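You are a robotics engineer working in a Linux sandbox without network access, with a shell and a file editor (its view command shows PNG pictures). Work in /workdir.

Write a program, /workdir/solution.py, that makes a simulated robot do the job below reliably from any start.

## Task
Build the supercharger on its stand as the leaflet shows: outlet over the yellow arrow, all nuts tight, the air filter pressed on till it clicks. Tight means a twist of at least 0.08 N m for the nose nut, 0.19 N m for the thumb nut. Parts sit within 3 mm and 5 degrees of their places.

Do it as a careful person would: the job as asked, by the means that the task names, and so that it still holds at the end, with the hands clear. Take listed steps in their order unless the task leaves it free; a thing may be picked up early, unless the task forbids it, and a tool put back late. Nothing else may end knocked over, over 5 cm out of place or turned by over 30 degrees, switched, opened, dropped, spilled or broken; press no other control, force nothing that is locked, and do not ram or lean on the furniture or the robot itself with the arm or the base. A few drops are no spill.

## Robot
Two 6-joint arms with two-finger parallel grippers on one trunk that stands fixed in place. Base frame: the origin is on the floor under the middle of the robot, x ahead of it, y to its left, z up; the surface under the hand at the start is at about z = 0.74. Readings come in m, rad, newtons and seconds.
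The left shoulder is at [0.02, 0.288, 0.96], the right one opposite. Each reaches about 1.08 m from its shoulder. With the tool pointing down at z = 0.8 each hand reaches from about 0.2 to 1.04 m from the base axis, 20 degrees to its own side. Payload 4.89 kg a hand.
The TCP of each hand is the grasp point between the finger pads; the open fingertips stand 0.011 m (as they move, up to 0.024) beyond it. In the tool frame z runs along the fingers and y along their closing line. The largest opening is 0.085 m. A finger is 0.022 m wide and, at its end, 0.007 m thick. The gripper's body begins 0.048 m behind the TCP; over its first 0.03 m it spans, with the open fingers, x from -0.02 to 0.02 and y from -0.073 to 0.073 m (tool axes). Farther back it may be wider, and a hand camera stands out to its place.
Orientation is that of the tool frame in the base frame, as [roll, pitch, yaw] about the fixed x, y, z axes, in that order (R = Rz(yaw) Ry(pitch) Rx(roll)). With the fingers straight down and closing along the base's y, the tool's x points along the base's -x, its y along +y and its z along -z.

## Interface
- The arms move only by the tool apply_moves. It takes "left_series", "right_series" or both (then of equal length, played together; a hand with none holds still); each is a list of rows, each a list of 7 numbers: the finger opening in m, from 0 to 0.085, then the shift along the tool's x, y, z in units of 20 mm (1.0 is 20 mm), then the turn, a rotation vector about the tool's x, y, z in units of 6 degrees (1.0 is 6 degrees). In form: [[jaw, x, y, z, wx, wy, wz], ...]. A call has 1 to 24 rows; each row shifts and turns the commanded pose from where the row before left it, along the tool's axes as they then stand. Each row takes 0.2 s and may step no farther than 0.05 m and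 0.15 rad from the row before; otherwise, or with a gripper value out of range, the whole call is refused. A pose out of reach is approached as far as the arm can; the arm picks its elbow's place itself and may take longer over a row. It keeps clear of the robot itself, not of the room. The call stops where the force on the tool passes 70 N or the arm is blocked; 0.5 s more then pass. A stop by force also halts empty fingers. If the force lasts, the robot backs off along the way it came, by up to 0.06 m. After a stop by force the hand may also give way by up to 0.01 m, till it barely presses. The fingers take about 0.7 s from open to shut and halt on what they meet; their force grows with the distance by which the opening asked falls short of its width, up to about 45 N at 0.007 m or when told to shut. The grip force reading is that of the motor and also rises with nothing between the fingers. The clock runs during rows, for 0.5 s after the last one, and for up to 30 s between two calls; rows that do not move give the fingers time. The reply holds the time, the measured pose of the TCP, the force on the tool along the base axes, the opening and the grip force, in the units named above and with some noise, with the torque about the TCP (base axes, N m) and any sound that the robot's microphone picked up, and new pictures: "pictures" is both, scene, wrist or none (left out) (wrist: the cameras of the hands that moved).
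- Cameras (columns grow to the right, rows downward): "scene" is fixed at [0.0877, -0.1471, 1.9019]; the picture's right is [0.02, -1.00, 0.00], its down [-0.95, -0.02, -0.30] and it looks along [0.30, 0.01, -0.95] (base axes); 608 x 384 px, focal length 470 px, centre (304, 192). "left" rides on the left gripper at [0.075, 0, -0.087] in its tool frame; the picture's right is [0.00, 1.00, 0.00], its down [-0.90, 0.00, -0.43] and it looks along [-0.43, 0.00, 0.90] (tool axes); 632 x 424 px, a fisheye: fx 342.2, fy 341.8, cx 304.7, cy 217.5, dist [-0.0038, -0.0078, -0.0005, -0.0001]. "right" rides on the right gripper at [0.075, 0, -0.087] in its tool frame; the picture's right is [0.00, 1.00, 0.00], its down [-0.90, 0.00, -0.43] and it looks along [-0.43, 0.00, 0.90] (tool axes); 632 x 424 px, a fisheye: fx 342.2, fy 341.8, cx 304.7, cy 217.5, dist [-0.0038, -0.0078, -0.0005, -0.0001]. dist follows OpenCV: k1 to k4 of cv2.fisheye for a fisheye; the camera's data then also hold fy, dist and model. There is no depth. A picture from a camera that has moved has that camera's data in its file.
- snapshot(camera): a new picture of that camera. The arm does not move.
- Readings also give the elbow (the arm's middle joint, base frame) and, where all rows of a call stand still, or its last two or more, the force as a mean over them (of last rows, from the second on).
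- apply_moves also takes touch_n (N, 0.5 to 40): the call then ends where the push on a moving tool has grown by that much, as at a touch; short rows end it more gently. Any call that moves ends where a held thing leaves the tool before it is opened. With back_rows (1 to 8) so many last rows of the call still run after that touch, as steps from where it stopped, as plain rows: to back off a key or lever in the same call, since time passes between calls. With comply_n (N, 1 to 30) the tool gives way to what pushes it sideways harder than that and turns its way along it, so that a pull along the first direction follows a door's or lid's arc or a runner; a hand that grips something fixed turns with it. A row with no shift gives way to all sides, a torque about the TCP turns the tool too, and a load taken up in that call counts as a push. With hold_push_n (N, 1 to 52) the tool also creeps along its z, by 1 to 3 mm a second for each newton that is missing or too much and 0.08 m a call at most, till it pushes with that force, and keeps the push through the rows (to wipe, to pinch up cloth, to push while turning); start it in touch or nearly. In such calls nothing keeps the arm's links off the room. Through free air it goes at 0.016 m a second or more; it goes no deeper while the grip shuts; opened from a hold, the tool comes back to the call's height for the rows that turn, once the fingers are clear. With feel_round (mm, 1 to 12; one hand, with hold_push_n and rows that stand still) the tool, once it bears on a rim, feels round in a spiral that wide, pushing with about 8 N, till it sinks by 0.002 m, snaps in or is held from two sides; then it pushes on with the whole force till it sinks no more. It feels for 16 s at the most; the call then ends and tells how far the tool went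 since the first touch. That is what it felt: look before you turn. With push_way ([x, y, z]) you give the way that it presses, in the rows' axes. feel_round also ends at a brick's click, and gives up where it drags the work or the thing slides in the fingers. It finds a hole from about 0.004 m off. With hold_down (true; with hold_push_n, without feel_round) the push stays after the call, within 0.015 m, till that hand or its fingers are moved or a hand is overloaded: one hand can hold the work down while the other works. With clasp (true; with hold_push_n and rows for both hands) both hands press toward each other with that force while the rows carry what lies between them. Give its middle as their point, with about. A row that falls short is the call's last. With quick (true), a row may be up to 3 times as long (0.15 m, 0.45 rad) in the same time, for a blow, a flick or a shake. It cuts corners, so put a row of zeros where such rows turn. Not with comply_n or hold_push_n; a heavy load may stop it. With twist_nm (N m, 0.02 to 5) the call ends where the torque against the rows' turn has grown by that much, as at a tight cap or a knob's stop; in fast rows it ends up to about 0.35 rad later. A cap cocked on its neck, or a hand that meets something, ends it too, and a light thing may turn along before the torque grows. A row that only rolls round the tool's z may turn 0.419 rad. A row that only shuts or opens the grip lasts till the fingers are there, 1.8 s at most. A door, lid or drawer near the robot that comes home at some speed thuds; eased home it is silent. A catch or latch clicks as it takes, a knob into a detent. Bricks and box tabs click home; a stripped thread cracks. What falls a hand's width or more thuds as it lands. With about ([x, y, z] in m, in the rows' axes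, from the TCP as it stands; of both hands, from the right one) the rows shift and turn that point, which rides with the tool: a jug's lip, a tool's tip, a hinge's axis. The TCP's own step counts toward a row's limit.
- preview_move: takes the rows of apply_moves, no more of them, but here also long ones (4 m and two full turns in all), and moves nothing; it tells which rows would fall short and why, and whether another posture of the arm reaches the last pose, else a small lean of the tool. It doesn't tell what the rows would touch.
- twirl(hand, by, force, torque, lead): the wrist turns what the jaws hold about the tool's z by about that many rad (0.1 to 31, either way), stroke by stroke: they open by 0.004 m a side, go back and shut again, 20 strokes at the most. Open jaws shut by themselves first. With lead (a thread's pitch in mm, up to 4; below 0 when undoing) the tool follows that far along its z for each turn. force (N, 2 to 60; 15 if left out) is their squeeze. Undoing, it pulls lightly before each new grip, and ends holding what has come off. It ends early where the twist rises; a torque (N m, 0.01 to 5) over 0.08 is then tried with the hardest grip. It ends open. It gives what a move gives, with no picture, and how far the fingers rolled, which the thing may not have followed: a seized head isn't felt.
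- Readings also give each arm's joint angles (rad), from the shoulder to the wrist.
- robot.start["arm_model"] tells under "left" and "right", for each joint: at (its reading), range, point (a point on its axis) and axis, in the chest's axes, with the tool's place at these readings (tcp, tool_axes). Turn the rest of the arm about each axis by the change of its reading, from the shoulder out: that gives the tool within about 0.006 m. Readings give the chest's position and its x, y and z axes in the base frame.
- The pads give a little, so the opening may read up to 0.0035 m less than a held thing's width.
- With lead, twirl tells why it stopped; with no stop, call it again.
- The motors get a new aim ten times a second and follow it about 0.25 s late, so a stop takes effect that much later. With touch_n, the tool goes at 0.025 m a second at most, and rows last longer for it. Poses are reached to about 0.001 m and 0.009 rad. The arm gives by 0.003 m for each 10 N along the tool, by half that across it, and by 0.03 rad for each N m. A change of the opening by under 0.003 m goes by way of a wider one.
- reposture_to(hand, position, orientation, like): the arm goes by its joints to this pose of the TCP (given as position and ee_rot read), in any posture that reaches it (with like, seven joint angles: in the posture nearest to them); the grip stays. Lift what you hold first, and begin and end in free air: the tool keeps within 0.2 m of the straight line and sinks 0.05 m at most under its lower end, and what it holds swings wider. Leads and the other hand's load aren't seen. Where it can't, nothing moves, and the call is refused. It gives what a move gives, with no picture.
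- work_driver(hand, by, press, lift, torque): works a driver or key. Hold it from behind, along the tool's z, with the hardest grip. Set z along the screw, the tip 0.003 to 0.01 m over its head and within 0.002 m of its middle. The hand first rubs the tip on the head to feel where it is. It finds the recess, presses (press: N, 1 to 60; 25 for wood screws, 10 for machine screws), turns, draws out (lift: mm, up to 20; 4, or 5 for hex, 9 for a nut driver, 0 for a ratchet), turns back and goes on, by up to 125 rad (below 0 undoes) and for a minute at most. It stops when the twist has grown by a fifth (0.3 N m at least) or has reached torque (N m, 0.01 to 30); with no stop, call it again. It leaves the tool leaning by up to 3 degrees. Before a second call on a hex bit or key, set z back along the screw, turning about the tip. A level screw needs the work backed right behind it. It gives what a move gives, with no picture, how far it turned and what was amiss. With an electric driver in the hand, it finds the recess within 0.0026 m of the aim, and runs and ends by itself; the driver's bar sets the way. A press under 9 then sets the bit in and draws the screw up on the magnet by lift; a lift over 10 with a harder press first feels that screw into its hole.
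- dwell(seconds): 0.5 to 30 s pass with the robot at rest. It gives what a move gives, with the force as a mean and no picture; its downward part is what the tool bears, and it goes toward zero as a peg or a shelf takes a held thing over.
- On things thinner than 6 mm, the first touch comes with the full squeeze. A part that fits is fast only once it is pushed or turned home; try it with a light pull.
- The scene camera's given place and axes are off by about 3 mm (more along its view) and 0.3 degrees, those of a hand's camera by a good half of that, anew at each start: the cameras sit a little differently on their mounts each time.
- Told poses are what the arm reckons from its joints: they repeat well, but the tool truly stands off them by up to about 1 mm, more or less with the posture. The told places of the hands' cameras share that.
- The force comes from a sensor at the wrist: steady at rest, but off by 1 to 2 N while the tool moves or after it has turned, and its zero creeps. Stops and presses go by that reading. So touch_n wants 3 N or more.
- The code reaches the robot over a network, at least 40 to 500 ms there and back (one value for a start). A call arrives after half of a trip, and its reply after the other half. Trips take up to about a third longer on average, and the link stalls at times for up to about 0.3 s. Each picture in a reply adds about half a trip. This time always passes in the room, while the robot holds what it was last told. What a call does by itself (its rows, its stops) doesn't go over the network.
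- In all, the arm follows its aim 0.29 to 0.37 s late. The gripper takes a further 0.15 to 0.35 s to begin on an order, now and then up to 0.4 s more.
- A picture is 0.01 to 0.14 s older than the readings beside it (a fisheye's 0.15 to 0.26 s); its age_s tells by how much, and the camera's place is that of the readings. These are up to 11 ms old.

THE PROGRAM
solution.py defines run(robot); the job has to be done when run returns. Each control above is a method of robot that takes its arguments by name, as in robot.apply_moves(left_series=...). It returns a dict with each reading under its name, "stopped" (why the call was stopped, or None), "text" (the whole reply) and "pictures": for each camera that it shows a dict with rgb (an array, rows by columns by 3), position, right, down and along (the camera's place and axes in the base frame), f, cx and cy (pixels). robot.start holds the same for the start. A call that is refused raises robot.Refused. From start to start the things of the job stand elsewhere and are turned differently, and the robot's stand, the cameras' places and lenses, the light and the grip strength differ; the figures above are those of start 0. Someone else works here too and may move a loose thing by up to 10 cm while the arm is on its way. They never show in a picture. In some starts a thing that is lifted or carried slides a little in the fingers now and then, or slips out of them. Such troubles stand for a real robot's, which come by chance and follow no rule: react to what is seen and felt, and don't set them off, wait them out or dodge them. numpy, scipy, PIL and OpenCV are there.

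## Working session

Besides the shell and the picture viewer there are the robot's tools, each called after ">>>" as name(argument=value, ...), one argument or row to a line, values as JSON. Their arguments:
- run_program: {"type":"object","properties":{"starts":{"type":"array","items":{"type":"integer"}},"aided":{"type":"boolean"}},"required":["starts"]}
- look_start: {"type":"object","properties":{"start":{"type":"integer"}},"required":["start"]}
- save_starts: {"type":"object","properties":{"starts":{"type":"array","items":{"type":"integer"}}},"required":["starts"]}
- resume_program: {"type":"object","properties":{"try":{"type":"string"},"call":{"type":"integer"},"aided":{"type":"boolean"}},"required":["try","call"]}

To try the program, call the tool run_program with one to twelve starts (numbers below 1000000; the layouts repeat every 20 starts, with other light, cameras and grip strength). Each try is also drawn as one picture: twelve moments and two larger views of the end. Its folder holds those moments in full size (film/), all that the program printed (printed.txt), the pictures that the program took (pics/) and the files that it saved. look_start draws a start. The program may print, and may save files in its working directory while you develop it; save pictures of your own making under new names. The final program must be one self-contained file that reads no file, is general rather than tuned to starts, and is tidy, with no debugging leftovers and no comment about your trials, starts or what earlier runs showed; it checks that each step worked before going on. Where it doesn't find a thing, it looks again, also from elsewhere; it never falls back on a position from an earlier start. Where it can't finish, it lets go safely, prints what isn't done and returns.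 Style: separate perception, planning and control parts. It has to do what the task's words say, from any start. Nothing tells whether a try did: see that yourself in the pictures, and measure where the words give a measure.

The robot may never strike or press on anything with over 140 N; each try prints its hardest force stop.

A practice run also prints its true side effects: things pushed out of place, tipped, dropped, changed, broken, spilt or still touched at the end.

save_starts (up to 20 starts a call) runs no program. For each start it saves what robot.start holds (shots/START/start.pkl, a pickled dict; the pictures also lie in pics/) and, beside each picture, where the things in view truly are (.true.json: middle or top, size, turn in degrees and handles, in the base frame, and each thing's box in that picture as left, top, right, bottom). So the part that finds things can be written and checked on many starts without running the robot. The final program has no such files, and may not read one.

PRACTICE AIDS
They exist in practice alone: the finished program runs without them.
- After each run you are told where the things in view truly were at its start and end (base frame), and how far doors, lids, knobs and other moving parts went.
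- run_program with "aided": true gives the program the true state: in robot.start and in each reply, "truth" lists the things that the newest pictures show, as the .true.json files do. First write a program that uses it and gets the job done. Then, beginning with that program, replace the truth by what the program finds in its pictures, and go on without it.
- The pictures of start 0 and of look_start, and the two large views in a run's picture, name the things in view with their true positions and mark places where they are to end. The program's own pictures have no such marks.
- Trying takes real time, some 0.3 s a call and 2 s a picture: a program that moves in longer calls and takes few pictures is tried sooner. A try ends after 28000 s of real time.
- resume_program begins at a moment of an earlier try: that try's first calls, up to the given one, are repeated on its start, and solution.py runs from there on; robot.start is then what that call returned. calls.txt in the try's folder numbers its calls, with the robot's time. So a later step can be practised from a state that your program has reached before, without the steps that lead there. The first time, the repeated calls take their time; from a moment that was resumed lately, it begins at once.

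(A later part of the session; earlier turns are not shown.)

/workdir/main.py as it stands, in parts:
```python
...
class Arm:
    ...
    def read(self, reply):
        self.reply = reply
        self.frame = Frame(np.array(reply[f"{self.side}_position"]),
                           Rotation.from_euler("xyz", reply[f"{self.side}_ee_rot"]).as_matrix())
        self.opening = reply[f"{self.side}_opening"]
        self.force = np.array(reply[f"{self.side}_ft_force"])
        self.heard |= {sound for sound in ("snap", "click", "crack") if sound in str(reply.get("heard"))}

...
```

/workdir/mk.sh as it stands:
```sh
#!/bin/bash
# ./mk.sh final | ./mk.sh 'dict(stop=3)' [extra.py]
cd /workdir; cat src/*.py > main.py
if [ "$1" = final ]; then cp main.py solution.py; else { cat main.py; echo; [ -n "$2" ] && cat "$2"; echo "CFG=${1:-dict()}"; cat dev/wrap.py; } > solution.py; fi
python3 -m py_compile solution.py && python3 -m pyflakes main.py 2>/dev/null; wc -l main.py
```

```bash
cd /workdir; cat src/30_bench.py
```

```text
@dataclass(eq=False)
class Part:
    kind: Kind
    frame: Frame
    merit: float = 1.0     # how well the pictures showed it there
    sure: bool = True      # false after a fall or a mishap, till it has had a close look

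    @property
    def middle(self):
        return self.frame.to_world(UP * self.kind.height / 2)

    @property
    def solids(self):
        return self.kind.shape.placed(self.frame)


def turns(count, span=2 * np.pi):
    return [Frame(axes=rot_z(span * i / count)) for i in range(count)]


def resting(kind, axes):
    """The frame of a part that rests with these axes, with its middle over the origin."""
    middle = UP * (kind.height / 2 if abs(axes[2, 2]) > 0.9 else kind.radius)
    return Frame(middle - axes[:, 2] * kind.height / 2, axes)


def rests(kind, toppled):
    """The ways in which a part is laid out, or may come to rest after a fall, each as a list of its turns."""
    if kind.symmetry:
        return [turns(24 // kind.symmetry, 2 * np.pi / kind.symmetry)]
    lying = [turn.carry(resting(kind, LYING)) for turn in (turns(10, np.pi) if kind.reversible else turns(20))]
    return [ways for ways, possible in (([Frame()], kind is not ROTOR and (toppled or kind is not COUPLER)),
                                        (lying, kind is not WHEEL and (toppled or kind in (SPACER, COUPLER))),
                                        ([resting(kind, HEADFIRST)], toppled and kind in (THUMB_NUT, FILTER))) if possible]


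def end_for_end(part):
    """The other way round in which a lying part would show much the same colours."""
    return Part(part.kind, part.frame.turned(rot_z(np.pi), part.frame.to_world(painted_middle(part.kind.shape))))


def measure(part, views, reaches=(6, 3, 2)):
    """A resting part at the place where its edges fit the pictures, with the merit of that sighting."""
    kind = part.kind
    views = [view for view in views if view.shows(part.middle)] or views
    turn = 0.1 if kind.symmetry or not part.frame.upright else 0
    fit = fit_edges(kind.shape, part.frame, views, [4 * MM, 4 * MM, 0, 0, 0, turn], reaches=reaches)
    colour = likeness(kind.shape, fit.frame.origin[None], fit.frame.axes, views)[0]
    return Part(kind, fit.frame, colour * fit.support)


def centred(part, tool):
    """The frame of a part once the pads have pushed it to midway between them."""
    return part.frame.shifted(-tool.axes[:, 1] * tool.to_local(part.middle)[1])


def pinched(part, view):
    """A resting part as the hand's camera shows it once the pads have shut on it, which may have turned it a little."""
    turn = 0.05 if part.kind.symmetry or not part.frame.upright else 0
    spread = [0.3 * MM, MM, 0, 0, 0, turn]
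    return Part(part.kind, fit_edges(part.kind.shape, centred(part, view.tool), [view], spread, axes=rot_z(view.tool.yaw)).frame)


def edge_length(shape, frame, view):
    """How much edge a shape has in a picture, in no particular unit; seen end on, it has little to be judged by."""
    points, tangents = shape.edges(frame.to_local(view.eye))
    here, ahead = (view.project(frame.to_world(points + way * tangents)) for way in (0, MM))
    return np.linalg.norm(ahead - here, axis=1).sum()


def seen_grip(kind, grip, view, usual=0.0):
    """How a part sits in the hand by one picture, given how it sat last and the support that its edges had then.

    A picture hardly tells how far off a thing is, so a slide is taken to go downward unless that fits badly.
    """
    level, last = rot_z(view.tool.yaw), view.tool.carry(grip)
    fit = fit_edges(kind.shape, last, [view], [0.2 * MM, 0.3 * MM, 2 * MM, 0, 0.005, 0], reaches=(4, 3, 2), axes=level)
    if fit.support < 0.78 * usual:
        pads = view.tool.to_world(mm(0, 0, 10))
        guesses = [last.turned(level @ rot_y(angle) @ level.T, pads).shifted(-slide * UP)
                   for angle in np.arange(-3, 4) * 5 * DEG for slide in mm(0, 5, 10, 16)]
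        fits = [fit_edges(kind.shape, guess, [view], [0.5 * MM, 0.5 * MM, 3 * MM, 0, 0.04, 0], reaches=(7, 4, 2), axes=level)
                for guess in guesses]
        whole = edge_length(kind.shape, last, view)
        fits = [replace(fit, support=fit.support * min(edge_length(kind.shape, fit.frame, view) / whole, 1)) for fit in fits]
        best = max(fits, key=lambda fit: fit.support - 8 * last.distance_to(fit.frame))
        fit = best if best.support > fit.support + 0.12 else fit
    return replace(fit, frame=view.tool.relative(fit.frame))


def calibrate(stand, views):
    """The stand's true place and how one hand's camera sits on its mount, from several of its pictures."""
    stand = climb(STAND, stand, views, 8 * MM, 3 * DEG)[1]
    return fit_edges(STAND, stand, views, [5 * MM, 5 * MM, 0.1 * MM, 0, 0, 0.05], [2 * MM] * 3 + [0.003] * 3,
                     reaches=(8, 5, 3, 2, 2))


def find_stand(views):
    """The stand's rough place, or None."""
    spots = grid(np.arange(0.25, 1.1, 0.02), np.arange(-0.6, 0.6, 0.02), [BENCH_TOP])
    found = search(STAND, turns(24), spots, 0.02, views, 3)
    return found[0][1] if found and found[0][0] > 0.25 else None


class Bench:
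    """What is known of the things on the bench."""
    BELIEVED = 0.16        # the least merit of a sighting that is the best on the whole bench
    PLAIN = 0.3            # and of one that was only compared with its surroundings
    RANGE = 0.56           # how far from the stand parts are looked for

    def __init__(self, stand):
        self.stand = stand
        self.outline = self.rack = self.leaflet = self.cradle = None
        self.loose, self.seated = [], []
        self.refuted = []      # sightings that a closer look did not bear out
        self.balked = []       # poses in which a move came to nothing

    @property
    def top(self):
        return self.stand.origin[2]

    def missing(self, kind):
        return kind.count - sum(part.kind is kind for part in self.loose + self.seated)

    def spans(self, points):
        """Whether all the points are over the bench top or in front of it."""
        if self.outline is None:
            return True
        low, high = self.outline.min_bound, self.outline.max_bound
        return bool((points[:, :2] < high).all() and (points[:, 1] > low[1]).all())

    def on_stand(self, part):
        return abs(self.stand.to_local(part.middle)[:2]).max() < STAND.solids[0].bounds[1, 0] + part.kind.radius

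    @property
    def fixtures(self):
        return STAND.placed(self.stand) + (RACK.placed(self.rack) if self.rack else [])

    def known_solids(self, but=None):
        """The leaflet and all the parts that were found."""
        solids = LEAFLET.placed(self.leaflet) if self.leaflet else []
        return solids + [solid for part in self.loose + self.seated if part is not but for solid in part.solids]

    def twins(self, part):
        """The solids of the other parts of its kind."""
        return [solid for other in self.loose + self.seated if other.kind is part.kind and other is not part
                for solid in other.solids]

    def in_front_of(self, part, eye):
        """The solids that may hide some of a part from the eye."""
        return [solid for solid in self.fixtures + self.known_solids(but=part)
                if np.hypot(*(solid.frame.to_world(solid.hull) - eye)[:, :2].T).min() < gap(part.middle, eye) + part.kind.radius]

    def floor(self, spots):
        height = np.full(len(spots), self.top)
        for frame, shape in ((self.stand, STAND), (self.rack, RACK)):
            if frame:
                low, high = shape.solids[0].bounds
                local = frame.to_local(spots)[:, :2]
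                height[((local > low[:2]) & (local < high[:2])).all(1)] += high[2]
        return height

    def spots(self, step, near, within, radius=0.0):
        """Places where a thing of that radius could rest, each at the height of what it would rest on."""
        spots = grid(*[near[i] + np.arange(-within, within + step / 2, step) for i in (0, 1)], [self.top])
        spots = spots[(np.hypot(*(spots - near)[:, :2].T) <= within) & (self.outline.find_simplex(spots[:, :2]) >= 0)
                      & (np.hypot(*(spots - self.stand.origin)[:, :2].T) > 0.04 + 1.2 * radius)]
        if self.leaflet:
            local = self.leaflet.to_local(spots)
            spots = spots[(local[:, 0] < 0) | (abs(local[:, 1]) > 0.21)]
        spots[:, 2] = self.floor(spots)
        return spots

    def find_outline(self, views):
        """The bench top is the largest patch that all pictures show in its colour."""
        ticks = [self.stand.origin[i] + np.arange(-0.7, 0.7, 0.01) for i in (0, 1)]
        cells = grid(*ticks, [self.top]).reshape(len(ticks[0]), -1, 3)
        pixels = [view.project(cells) for view in views]
        bare = sum(view.paint("bench", p) * view.sees(p, self.top) for view, p in zip(views, pixels))
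        seen = sum(view.sees(p, self.top) for view, p in zip(views, pixels))
        patch = cv2.morphologyEx((bare > 0.7 * seen + 0.1).astype(np.uint8), cv2.MORPH_OPEN, np.ones((3, 3)))
        _, labels, stats, _ = cv2.connectedComponentsWithStats(patch)
        large = 1 + np.flatnonzero(stats[1:, cv2.CC_STAT_AREA] > 0.2 * stats[1:, cv2.CC_STAT_AREA].max())
        middle, size, angle = cv2.minAreaRect(cells[np.isin(labels, large), :2].astype(np.float32))
        self.outline = Delaunay(cv2.boxPoints((middle, (size[0] + 0.02, size[1] + 0.02), angle)))

    def find_leaflet(self, views):
        facing_robot = [Frame(axes=rot_z(angle * DEG)) for angle in range(-40, 41, 8)]
        found = search(LEAFLET_FOOT, facing_robot, self.spots(0.02, self.stand.origin, 0.45), 0.02, views, 3)
        if found and found[0][0] > 0.3:
            spread = [10 * MM, 10 * MM, 0, 0, 0, 0.05]
            self.leaflet = fit_edges(LEAFLET, found[0][1], views, spread, reaches=(12, 6, 3)).frame

    def find_rack(self, views, near, within):
        """The rack, and the rotor that stands in it. A known rack is only given up for one with a plain rotor."""
        spots = self.spots(0.012, near, within) * [1, 1, 0] + self.top * UP
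        places = [frame for _, frame in search(FULL_RACK, turns(24), spots, 0.012, views, 3)]
        fits = [fit_edges(FULL_RACK, frame, views, [5 * MM, 5 * MM, 0, 0, 0, 0.1], reaches=(7, 4, 2)) for frame in places]
        best = max(fits, key=lambda fit: fit.support, default=None)
        if best and best.support > 0.45:
            rotor = Part(ROTOR, best.frame.carry(ROTOR_IN_RACK))
            filled = measure(rotor, views, (2,)).merit > (self.PLAIN if self.rack else self.BELIEVED)
            self.rack = best.frame if filled or not self.rack else self.rack
            self.loose += [rotor] * bool(filled)

    def sightings(self, kind, views, near, within, toppled):
        """Candidates for parts of a kind, the best first."""
        step = float(np.clip(0.7 * kind.radius, 5 * MM, 15 * MM))
        spots = self.spots(step, near, within, kind.radius)
        if kind is COUPLER:
            spots[:, 2] += CRADLE * (np.hypot(*(spots - self.cradle)[:, :2].T) < 0.02 if self.cradle is not None else 1)
        found = [measure(Part(kind, frame), views) for ways in rests(kind, toppled)
                 for _, frame in search(kind.shape, ways, spots, step, views, self.missing(kind) + 2)]
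        found += [measure(end_for_end(part), views) for part in found if not (part.frame.upright or kind.reversible)]
        return sorted(found, key=lambda part: (
            any(other.kind is kind and gap(other.middle, part.middle) < 0.01 for other in self.refuted), -part.merit))

    def take_stock(self, views, near, within, toppled=False, least=BELIEVED):
        """Looks in the pictures for the parts that are missing; what is found is blotted out for the next ones."""
        if self.missing(ROTOR):
            self.find_rack(views, near, within)
        views = [view.without(self.known_solids()).behind(self.fixtures) for view in views]
        for kind in filter(self.missing, PLAINEST_FIRST):
            bright = [] if kind is SPACER else STAND.placed(self.stand)[1:]
            for part in self.sightings(kind, [view.without(bright) for view in views], near, within, toppled):
                if self.missing(kind) and measure(part, views, (2,)).merit > least:
                    self.loose.append(replace(part, sure=not toppled))
                    views = [view.without(part.solids) for view in views]
                    if kind is COUPLER and self.cradle is None:
                        self.cradle = part.middle

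    def forget(self, parts):
        self.refuted += parts
        self.loose[:] = [part for part in self.loose if part not in parts]

    def reconsider(self, part, views):
        """Settles from close pictures where and how a part rests, or forgets it if they do not show it."""
        others = self.twins(part) + [solid for other in self.loose if other is not part for solid in other.solids]
        views = [view.without(others).behind(self.in_front_of(part, view.eye)) for view in views]
        self.loose.remove(part)
        found = [measure(part, views)] + self.sightings(part.kind, views, part.middle, 0.03, True) if views else [part]
        best = max(found, key=lambda seen: seen.merit)
        (self.loose if best.merit > self.BELIEVED else self.refuted).append(replace(best, sure=True))

    def check(self, part, *views):
        """The part as all the pictures show it, or None if the first one does not show it near its place."""
        views = [view.without(self.twins(part)).behind(self.in_front_of(part, view.eye)) for view in views]
        around = grid(*[np.arange(-12, 13, 2)] * 2, [0]) * MM
        guesses = [part.frame] + [frame for view in views
                                  for _, frame in search(part.kind.shape, [part.frame], around, 2 * MM, [view], 2)]
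        found, both = (max((measure(Part(part.kind, frame), some, (4, 3, 2)) for frame in guesses),
                           key=lambda seen: seen.merit * np.interp(gap(seen.middle, part.middle), mm(4, 12), [1, 0.55]))
                       for some in (views[:1], views))
        if found.merit < self.BELIEVED * np.interp(gap(found.middle, part.middle), mm(3, 6), [0.25, 0.75]):
            return None
        return both if both.merit > 0.7 * found.merit else found

    def seating(self, kind, place, way_out, views):
        """How well the pictures show a part at a place on the stand, and how far it stands off along the way out."""
        assembly = Shape(*STAND.placed(self.stand), *[solid for part in self.seated for solid in part.solids])
        shape = Shape(*kind.shape.solids, among=assembly.placed(place.inverse))
        axes = Rotation.align_vectors([way_out], [UP])[0].as_matrix()
        fit = fit_edges(shape, place, views, [0.3 * MM, 0.3 * MM, 2 * MM, 0, 0, 0], reaches=(4, 3, 2), axes=axes)
        return fit.support, float((fit.frame.origin - place.origin) @ way_out)

    def review(self, view, target):
        """Checks a part and its neighbours against a new picture, and follows those that were moved."""
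        around = target.middle
        neighbours = [part for part in self.loose if gap(part.middle, around) < 0.14 and view.shows(part.middle)]
        doubted = [part for part in {target, *neighbours} if not self.check(part, view)]
        self.forget(doubted)
        if doubted:
            self.take_stock([view], around, 0.22, least=self.PLAIN)
        self.loose += [part for part in doubted if part is not target and self.missing(part.kind)]
```

```bash
cd /workdir; sed -n 1,124p src/40_plan.py; echo ......; sed -n 216,409p src/40_plan.py
```

```text
# ======================================================================
# Planning
# ======================================================================

class Reach:
    """Closed-form kinematics of one arm in its elbow-up posture."""
    ROLL_LIMIT = 2.85
    NEAREST_WRIST = 0.17
    LIMB_RADIUS = 0.06

    def __init__(self, model, chest):
        point, axis = np.array(model["point"]), np.array(model["axis"])
        self.base = point[0] + chest
        self.upper_arm, self.forearm = np.linalg.norm(np.cross(point[[3, 4]] - point[[1, 3]], axis[1]), axis=1)
        self.offset = float((point[5] - point[0]) @ axis[1])
        self.wrist_link = abs(float((point[6] - point[5]) @ axis[5]))
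        self.tool_link = abs(float((np.array(model["tcp"]) - point[5]) @ axis[6]))
        self.stretches = np.array([self.NEAREST_WRIST, self.upper_arm + self.forearm - 8 * MM])

    def wrist(self, pose):
        """Heading of the arm's plane, and the wrist's last two joints as seen from the arm's base."""
        along = pose.frame.axes[:, 2]
        last = pose.p - self.tool_link * along - self.base
        radius = max(np.hypot(*last[:2]), abs(self.offset) + 1e-6)
        bearing = np.arctan2(last[1], last[0]) - np.arcsin(self.offset / radius)
        return bearing, last - self.wrist_link * unit(np.cross(along, heading(bearing + np.pi / 2))), last

    def solve(self, pose):
        """Heading of the arm's plane, distance of the wrist from the shoulder, roll of the tool."""
        bearing, wrist, last = self.wrist(pose)
        x_axis, _, z_axis = pose.frame.axes.T
        roll = np.arctan2(np.cross(last - wrist, -x_axis) @ z_axis, (last - wrist) @ -x_axis)
        return bearing, float(np.hypot(wrist @ heading(bearing), wrist[2])), float(roll)

    def limbs(self, pose):
        """Points along the middle of the wrist and the forearm."""
        bearing, wrist, last = self.wrist(pose)
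        cuff = wrist - self.offset * heading(bearing + np.pi / 2)
        stretch = np.linalg.norm(cuff)
        cosine = (self.upper_arm ** 2 + stretch ** 2 - self.forearm ** 2) / (2 * self.upper_arm * stretch)
        rise = np.arctan2(cuff[2], cuff @ heading(bearing)) + np.arccos(np.clip(cosine, -1, 1))
        elbow = self.upper_arm * (np.cos(rise) * heading(bearing) + np.sin(rise) * UP)
        return self.base + np.vstack([np.linspace(last, wrist, 4), np.linspace(wrist, cuff, 5), np.linspace(cuff, elbow, 12)])

    def allows(self, *poses):
        for pose in poses:
            _, stretch, roll = self.solve(pose)
            if not self.stretches[0] < stretch < self.stretches[1] or abs(roll) > self.ROLL_LIMIT:
                return False
        return True

    def bearing(self, point):
        return self.solve(Pose(point, 0.0))[0]

    def unwound_yaw(self, pose):
        """The pose's yaw, counted so that going from one to another keeps the wrist off its stop."""
        bearing, _, roll = self.solve(pose)
        return bearing - roll + wrap(pose.yaw - bearing + roll)

    def within(self, pose):
        """A pose drawn in or pushed out on the level, as far as it takes to be in reach."""
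        bearing, wrist, _ = self.wrist(pose)
        out, limits = wrist @ heading(bearing), np.sqrt(np.maximum(self.stretches ** 2 - wrist[2] ** 2, 0))
        return pose.shifted((np.clip(out, *limits) - out) * heading(bearing))

    def between(self, a, b, share, swing):
        """A pose on the way from a to b: on the straight line, or swinging round the arm's base within reach."""
        p = a.p + share * (b.p - a.p)
        if swing:
            ends = [complex(*(end.p - self.base)[:2]) for end in (a, b)]
            radius = abs(ends[0]) + share * (abs(ends[1]) - abs(ends[0]))
            angle = np.angle(ends[0]) + share * np.angle(ends[1] / ends[0])
            p = at_height(self.base + radius * heading(angle), p[2])
        yaw = (1 - share) * self.unwound_yaw(a) + share * self.unwound_yaw(b)
        pose = Pose(p, yaw, a.tilt + share * (b.tilt - a.tilt))
        return self.within(pose) if swing else pose

    def vantage(self, target, z, yaw, slant):
        """A pose at that height from which the hand's camera has the target so far off the tool's axis, or None."""
        for yaw in ([] if yaw is None else [yaw]) + [self.bearing(target)]:
            for tilt in sorted(np.arange(-25, 56, 5) * DEG, key=abs):
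                camera = Pose(np.zeros(3), yaw, tilt).frame.to_world(CAMERA)
                ahead = (z + camera[2] - target[2]) * np.tan(tilt + slant)
                pose = Pose(at_height(target - camera - ahead * heading(yaw), z), yaw, tilt)
                if self.allows(pose):
                    return pose
        return None


class Room:
    """How much room there is round the things on the bench."""
    AMPLE = 20 * MM

    def __init__(self, bench, but=None, keep=lambda points: slice(None)):
        things = [(STAND, bench.stand), (RACK, bench.rack), (LEAFLET, bench.leaflet)]
        things += [(part.kind.shape, part.frame) for part in bench.loose + bench.seated if part is not but]
        points = np.vstack([frame.to_world(shape.shell(8 * MM if shape is LEAFLET else 3 * MM)[0])
                            for shape, frame in things if frame])
        self.tree, self.bench = cKDTree(points[keep(points)]), bench

    def around(self, points, radius=0.0):
        return min(self.AMPLE, self.tree.query(points, distance_upper_bound=self.AMPLE + radius)[0].min() - radius)

    def for_hand(self, pose, opening):
        points = pose.frame.to_world(hand_points(round(opening / MM)))
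        body = points[np.linalg.norm(points - pose.p, axis=1) > 0.08]
        return min(self.around(points), body[:, 2].min() - self.bench.top)

    def for_limbs(self, reach, pose):
        limbs = reach.limbs(pose)
        return min(self.around(limbs, reach.LIMB_RADIUS), limbs[:, 2].min() - reach.LIMB_RADIUS - self.bench.top)

    def for_arm(self, reach, pose, opening):
        """The room round hand and limbs. Nothing is known beside the bench, so the wrist must stay within its span."""
        if not self.bench.spans(reach.limbs(pose)[:9]):
            return 0.0
        return min(self.for_hand(pose, opening), self.for_limbs(reach, pose))

    def height_across(self, reach, a, b, body):
        """The lowest height at which the arm, with the points of hand and load, swings from a to b well clear."""
        turn = abs(reach.unwound_yaw(a) - reach.unwound_yaw(b))
        z = max(a.p[2], b.p[2])
......


def lowest_tip(pose, width):
    return pose.p[2] - fingertip(width) * np.cos(pose.tilt) - PAD_HALF_WIDTH * abs(np.sin(pose.tilt))


def hold_points(part):
    """Where the fingertips go on a part, and the width between the pads there."""
    kind, axis = part.kind, part.frame.axes[:, 2]
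    if part.frame.upright:
        width = kind.width if kind.reversible or axis[2] > 0 else 2 * kind.radius
        return [part.middle + (kind.hold - kind.height / 2) * UP], width
    offsets = {side * max(kind.hold + 3 * MM - kind.height / 2, 0) for side in (1, -1)[:1 + kind.reversible]}
    return [part.middle + offset * axis - min(kind.radius - 1.5 * MM, 10 * MM) * UP for offset in offsets], kind.width


def headings(part):
    """The yaws in which the pads face the round side of a part."""
    if part.frame.upright:
        return part.frame.yaw + np.arange(0, 360, 15) * DEG
    return np.arctan2(part.frame.axes[1, 2], part.frame.axes[0, 2]) + np.array([0, np.pi])


def grasps(part):
    """Poses in which the fingers can shut on a part, each with the width between them."""
    points, width = hold_points(part)
    tilts = (0, 8, 16, 24, 34, 45) if part.frame.upright else (0, 15, 30, 39, 45, 51)
    return [(pinch(point, yaw, tilt * DEG, width), width)
            for tilt in sorted({*tilts, *np.negative(tilts)}) for yaw in headings(part) for point in points]


def makeshift_grasps(part):
    """Grasps that are only good for getting a part out of a tight spot: shallow, off centre or by its ends."""
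    kind, (points, width) = part.kind, hold_points(part)
    depth = part.middle[2] + (kind.height / 2 - 5 * MM if part.frame.upright else -1.2 * MM) - points[0][2]
    rises = {0.0, float(np.clip(depth, 0, 9 * MM)) * (not (kind.tapers and part.frame.upright))}
    ways = [(point, yaw, width) for point in points for yaw in headings(part)]
    if not part.frame.upright and kind.height + SPARE < WIDEST:
        ways += [(at_height(part.middle, points[0][2]), yaw + 90 * DEG, kind.height) for yaw in headings(part)]
    return [(pinch(point + rise * UP + aside * heading(yaw), yaw, tilt * DEG, width), width)
            for point, yaw, width in ways for rise in rises for aside in mm(-7, 0, 7)
            for tilt in ((0, -16, 16) if part.frame.upright else (0, -16, 16, -34, 34))]


def tipped(part, pick):
    """The axes of a part after a quarter turn, in which the hand goes from leaning one way to leaning the other."""
    line, along = pick.frame.axes.T[1:]
    return Rotation.from_rotvec(np.copysign(90 * DEG, np.cross(along, -UP) @ line) * line).as_matrix() @ part.frame.axes


def tips_toward_use(part, pick):
    """Whether a grasp can tip a part a quarter turn nearer to the way in which it is best picked for its seat."""
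    def quarters_off(axes):
        rise = round(axes[2, 2])
        return abs(rise) if part.kind in (ROTOR, COUPLER) else 1 - (abs(rise) if part.kind.reversible else rise)

    return abs(pick.tilt) > 90 * DEG - STEEPEST and quarters_off(tipped(part, pick)) < quarters_off(part.frame.axes)


def hover(part, pick, width):
    """The pose just short of the part from which the fingers go straight in."""
    top = part.middle[2] + (part.kind.height / 2 if part.frame.upright else part.kind.radius)
    return pick.shifted(-pick.frame.axes[:, 2] * (top + 0.015 - lowest_tip(pick, width)) / np.cos(pick.tilt))


def tool_pose(place, grip):
    """The pose of the tool that brings a part held with that grip to a place."""
    pose = Pose.nearest(place.carry(grip.inverse))
    return pose.shifted(place.origin - pose.frame.to_world(grip.origin))


def shortfall(seat, home, width):
    """How far short of home the hand must let go, to keep its tips over the sill and its palm off the post."""
    if not seat.frame.upright:
        return 0.0
    foot = seat.frame.origin[2]
    return max(0.0, foot + seat.sill - lowest_tip(home, width), foot + seat.stroke + 3 * MM - PALM - home.p[2])


@dataclass(frozen=True)
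class Plan:
    side: str
    part: Part
    pick: Pose
    width: float
    place: Frame = None     # which of the seat's choices the part takes

    @property
    def home(self):
        return tool_pose(self.place, self.pick.frame.relative(self.part.frame))


class Planner:
    """Ways for either arm to take a part to a seat."""

    def __init__(self, bench, reaches, part, seat):
        self.reaches, self.part, self.seat, self.balked = reaches, part, seat, bench.balked
        self.at_pick = lru_cache(maxsize=None)(lambda level: room_round(bench, part, level))
        self.at_seat = room_at(bench, seat, part)
        self.seat_costs, self.onward_costs = {}, {}

    def posture_cost(self, side, pick):
        reach = self.reaches[side]
        return 3 * abs(pick.tilt) + 0.15 * abs(reach.solve(pick)[2]) + 4 * abs(self.part.middle[1] - reach.base[1])

    def crowding_cost(self, plan, room, poses):
        """The cost of having little room in these poses, and of trying again where the first one came to nothing."""
        least = min(room.for_arm(self.reaches[plan.side], pose, plan.width + SPARE) for pose in poses)
        balks = sum(poses[0].frame.distance_to(pose.frame) < 0.025 for pose in self.balked)
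        return np.inf if least < self.seat.LEEWAY else 4 * (1 - least / Room.AMPLE) ** 3 + 2 * balks

    def pick_cost(self, plan):
        poses = plan.pick, hover(plan.part, plan.pick, plan.width)
        if not self.reaches[plan.side].allows(*poses, plan.pick.shifted(0.1 * UP)):
            return np.inf
        return self.crowding_cost(plan, self.at_pick(round(lowest_tip(plan.pick, plan.width), 4)), poses)

    def seat_cost(self, plan):
        seat, reach = self.seat, self.reaches[plan.side]
        tool = plan.place.carry(self.part.frame.relative(plan.pick.frame))
        if abs(tool.axes[2, 1]) > 0.03 or -tool.axes[2, 2] < np.cos(STEEPEST):
            return np.inf
        home = Pose.nearest(tool)
        key = (plan.side, *np.round([*home.p * 500, *heading(home.yaw) * 20, home.tilt * 20]))
        if key not in self.seat_costs:
            short = shortfall(seat, home, plan.width)
            ends = [home.shifted(seat.way_out * way) for way in (short, seat.stroke + 0.02)]
            swings = [ends[0].swung(angle, seat.frame.origin) for angle in (-0.8, 0.8) if seat.lead]
            self.seat_costs[key] = np.inf if not reach.allows(*ends, *swings) else (
                self.crowding_cost(plan, self.at_seat, ends) + 0.15 * abs(reach.solve(home)[2]) + 30 * short)
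        return self.seat_costs[key]

    def onward_cost(self, plan):
        """For a part that is left on its side: the cost of the grasp with which it can be stood up from there."""
        left = Part(self.part.kind, plan.place)
        if left.frame.upright or left.kind is COUPLER:
            return 0.0
        key = tuple(np.round([*left.middle * 100, *left.frame.axes[:, 2] * 10]))
        if key not in self.onward_costs:
            self.onward_costs[key] = min(
                self.pick_cost(Plan(side, left, pick, width)) for pick, width in grasps(left) for side in self.reaches
                if np.isclose(abs(pick.tilt), 45 * DEG) and (left.kind.reversible or tipped(left, pick)[2, 2] > 0))
        return self.onward_costs[key]

    def plans(self, side_in_use):
        """Yields whole plans with their costs, the cheapest first; each cost is worked out only when its turn comes."""
        order, stages = count(), [self.pick_cost, self.seat_cost, self.onward_cost]
        queue = [(cost + self.posture_cost(side, pick) + 0.4 * (side != side_in_use), next(order), 0,
                  Plan(side, self.part, pick, width))
                 for cost, pick, width in self.seat.holds(self.part) for side in self.reaches]
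        heapq.heapify(queue)
        while queue:
            cost, _, stage, plan = heapq.heappop(queue)
            if stage == len(stages):
                yield cost, plan
                continue
            cost += stages[stage](plan)
            if np.isfinite(cost):
                for more, place in [(0.0, plan.place)] if plan.place else self.seat.places(plan):
                    heapq.heappush(queue, (cost + more, next(order), stage + 1, replace(plan, place=place)))


def room_round(bench, part, level):
    """The room for a hand that picks a part with its fingertips at a level, leaving out what is under them."""
    return Room(bench, part, lambda points: points[:, 2] > level - MM)


def room_at(bench, seat, part):
    """The room for a hand at a seat, leaving out what is under its fingertips or between them."""
    sill = seat.frame.origin[2] + max(seat.sill, seat.kind.hold) - MM if seat.frame.upright else bench.top
    return Room(bench, part, lambda points: (points[:, 2] > sill)
                & (np.hypot(*seat.frame.to_local(points)[:, :2].T) > seat.kind.width / 2))


def ranked_plans(bench, reaches, parts, seat, side_in_use):
    planners = [Planner(bench, reaches, part, seat).plans(side_in_use) for part in parts]
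    return heapq.merge(*planners, key=lambda item: item[0])


def spare_seat(bench, parts):
    """Places near the stand with room all round, to which one of the parts can be taken; given from the stand."""
    spots = bench.spots(0.02, bench.stand.origin, 0.35)
    inside = np.all([bench.outline.find_simplex((spots + 0.1 * heading(a))[:, :2]) >= 0 for a in QUARTERS], axis=0)
    spots = spots[inside & (spots[:, 2] == bench.top)]
    tree = Room(bench, parts[0] if len(parts) == 1 else None).tree
    room = np.minimum(tree.query(spots + 0.02 * UP)[0], tree.query(spots + 0.15 * UP)[0] - 0.06)
    merit = np.minimum(room, 0.08) - 0.1 * np.linalg.norm(spots - bench.stand.origin, axis=1)
    best = []
    for _ in range(8):
        best.append(bench.stand.to_local(spots[merit.argmax()]))
        merit[np.linalg.norm(spots - spots[merit.argmax()], axis=1) < 0.07] -= 1
    return Spare(parts[0].kind, Frame(best[0]), 0.0, sill=MM, spots=tuple(best - best[0]))
```

```bash
cd /workdir; ./mk.sh final; awk 'length>120{print FILENAME":"FNR": "length}' src/*.py | tr '\n' ' '; echo; python3 - <<'EOF'
import ast,re
s=open('/workdir/main.py').read(); t=ast.parse(s)
names=set()
for n in ast.walk(t):
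    if isinstance(n,(ast.FunctionDef,ast.ClassDef)): names.add(n.name)
    if isinstance(n,ast.Assign):
        for x in n.targets:
            for y in ast.walk(x):
                if isinstance(y,ast.Name) and y.id.isupper(): names.add(y.id)
                if isinstance(y,ast.Attribute): names.add(y.attr)
print([n for n in sorted(names) if len(re.findall(r'\b'+n+r'\b',s))<2])
EOF
awk 'length>120{print FILENAME":"FNR":"$0}' src/*.py; grep -n "\bkind(\|\bseat(\|count()" src/*.py dev/*.py | cut -c1-80
```

```text
2071 main.py
src/00_head.py:190: 121 src/30_bench.py:36: 123 src/30_bench.py:63: 129 src/30_bench.py:84: 125 src/30_bench.py:87: 125 src/30_bench.py:154: 129 src/30_bench.py:200: 122 src/40_plan.py:45: 126 src/50_control.py:189: 124 src/50_control.py:216: 123 src/60_job.py:133: 128 src/60_job.py:134: 121 src/60_job.py:229: 122 
['SHAFT_TOP', 'STUD_TOP', 'run']
src/00_head.py:190:        for z, end_shows in ((self.low, eye[2] < self.low), (self.high, eye[2] > self.high)) * ("outline" in self.crisp):
src/30_bench.py:36:                                        ([resting(kind, HEADFIRST)], toppled and kind in (THUMB_NUT, FILTER))) if possible]
src/30_bench.py:63:    return Part(part.kind, fit_edges(part.kind.shape, centred(part, view.tool), [view], spread, axes=rot_z(view.tool.yaw)).frame)
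src/30_bench.py:84:        fits = [fit_edges(kind.shape, guess, [view], [0.5 * MM, 0.5 * MM, 3 * MM, 0, 0.04, 0], reaches=(7, 4, 2), axes=level)
src/30_bench.py:87:        fits = [replace(fit, support=fit.support * min(edge_length(kind.shape, fit.frame, view) / whole, 1)) for fit in fits]
src/30_bench.py:154:                if np.hypot(*(solid.frame.to_world(solid.hull) - eye)[:, :2].T).min() < gap(part.middle, eye) + part.kind.radius]
src/30_bench.py:200:        fits = [fit_edges(FULL_RACK, frame, views, [5 * MM, 5 * MM, 0, 0, 0, 0.1], reaches=(7, 4, 2)) for frame in places]
src/40_plan.py:45:        return self.base + np.vstack([np.linspace(last, wrist, 4), np.linspace(wrist, cuff, 5), np.linspace(cuff, elbow, 12)])
src/50_control.py:189:        steps = arm.steps_along(lambda share: start.swung(share * angle, self.axis).shifted(-share * sink * UP), 0.04, pace)
src/50_control.py:216:        """Turns the nut on in small steps with the hardest grip, till it takes that twist; gives the most that it took."""
src/60_job.py:133:            self.use(min(self.arms, key=lambda side: gap(part.middle, self.reaches[side].base) - 0.3 * (side == self.arm.side)))
src/60_job.py:134:            self.bench.reconsider(part, self.look_round(part.middle, part.middle[2] + 0.12, next(self.lookout_yaws) / 2))
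src/60_job.py:229:            way, stride = next(((way, stride) for way, stride in ((seat.stroke - 16 * MM, 2 * MM), (end + 5 * MM, 5 * MM))
src/10_kit.py:53:def kind(name, solids, height, radius, width, hold, **traits):
src/10_kit.py:57:ROTOR = kind("rotor", [
src/10_kit.py:61:STATOR = kind("stator", [
src/10_kit.py:65:JACKET = kind("cooling jacket", [tube(28.9, 0.5, 57.5, "red", b
src/10_kit.py:67:SPACER = kind("spacer", [tube(6.8, 0.3, 54.6, "black", crisp="o
src/10_kit.py:69:PLATE = kind("back plate", [
src/10_kit.py:74:BEARING = kind("bearing", [
src/10_kit.py:78:SEAL = kind("seal ring", [tube(29, 0, 16, "green", bore=20)],
src/10_kit.py:80:COLLAR = kind("shaft collar", [tube(8.4, 0.3, 9.7, "copper", bo
src/10_kit.py:82:WHEEL = kind("compressor wheel", [
src/10_kit.py:86:NOSE_NUT = kind("nose nut", [
src/10_kit.py:89:VOLUTE = kind("volute", [
src/10_kit.py:97:THUMB_NUT = kind("thumb nut", [tube(6.2, 0, 5.5, "gold", crisp=
src/10_kit.py:99:COUPLER = kind("outlet coupler", [tube(20.5, 0, 46, "blue", bor
src/10_kit.py:101:FILTER = kind("air filter", [
src/40_plan.py:190:def seat(kind, height, meets, at=(0, 0, 0), yaw=0.0, sill=0, 
src/40_plan.py:196:    seat(ROTOR, 2, 26), seat(STATOR, 20, 146), seat(JACKET, 2
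src/40_plan.py:197:    *[seat(SPACER, 26, 144, stud) for stud in STUDS],
src/40_plan.py:198:    seat(PLATE, 81, 146), seat(BEARING, 87, 146, sill=13.5), 
src/40_plan.py:199:    seat(WHEEL, 109, 146), seat(NOSE_NUT, 135.5, 146, lead=6.
src/40_plan.py:200:    *[seat(THUMB_NUT, 124.5, 144, stud, lead=6.5, twist=0.19)
src/40_plan.py:202:    seat(FILTER, 147, 159, push="click")]
src/40_plan.py:362:        order, stages = count(), [self.pick_cost, self.seat_c
```

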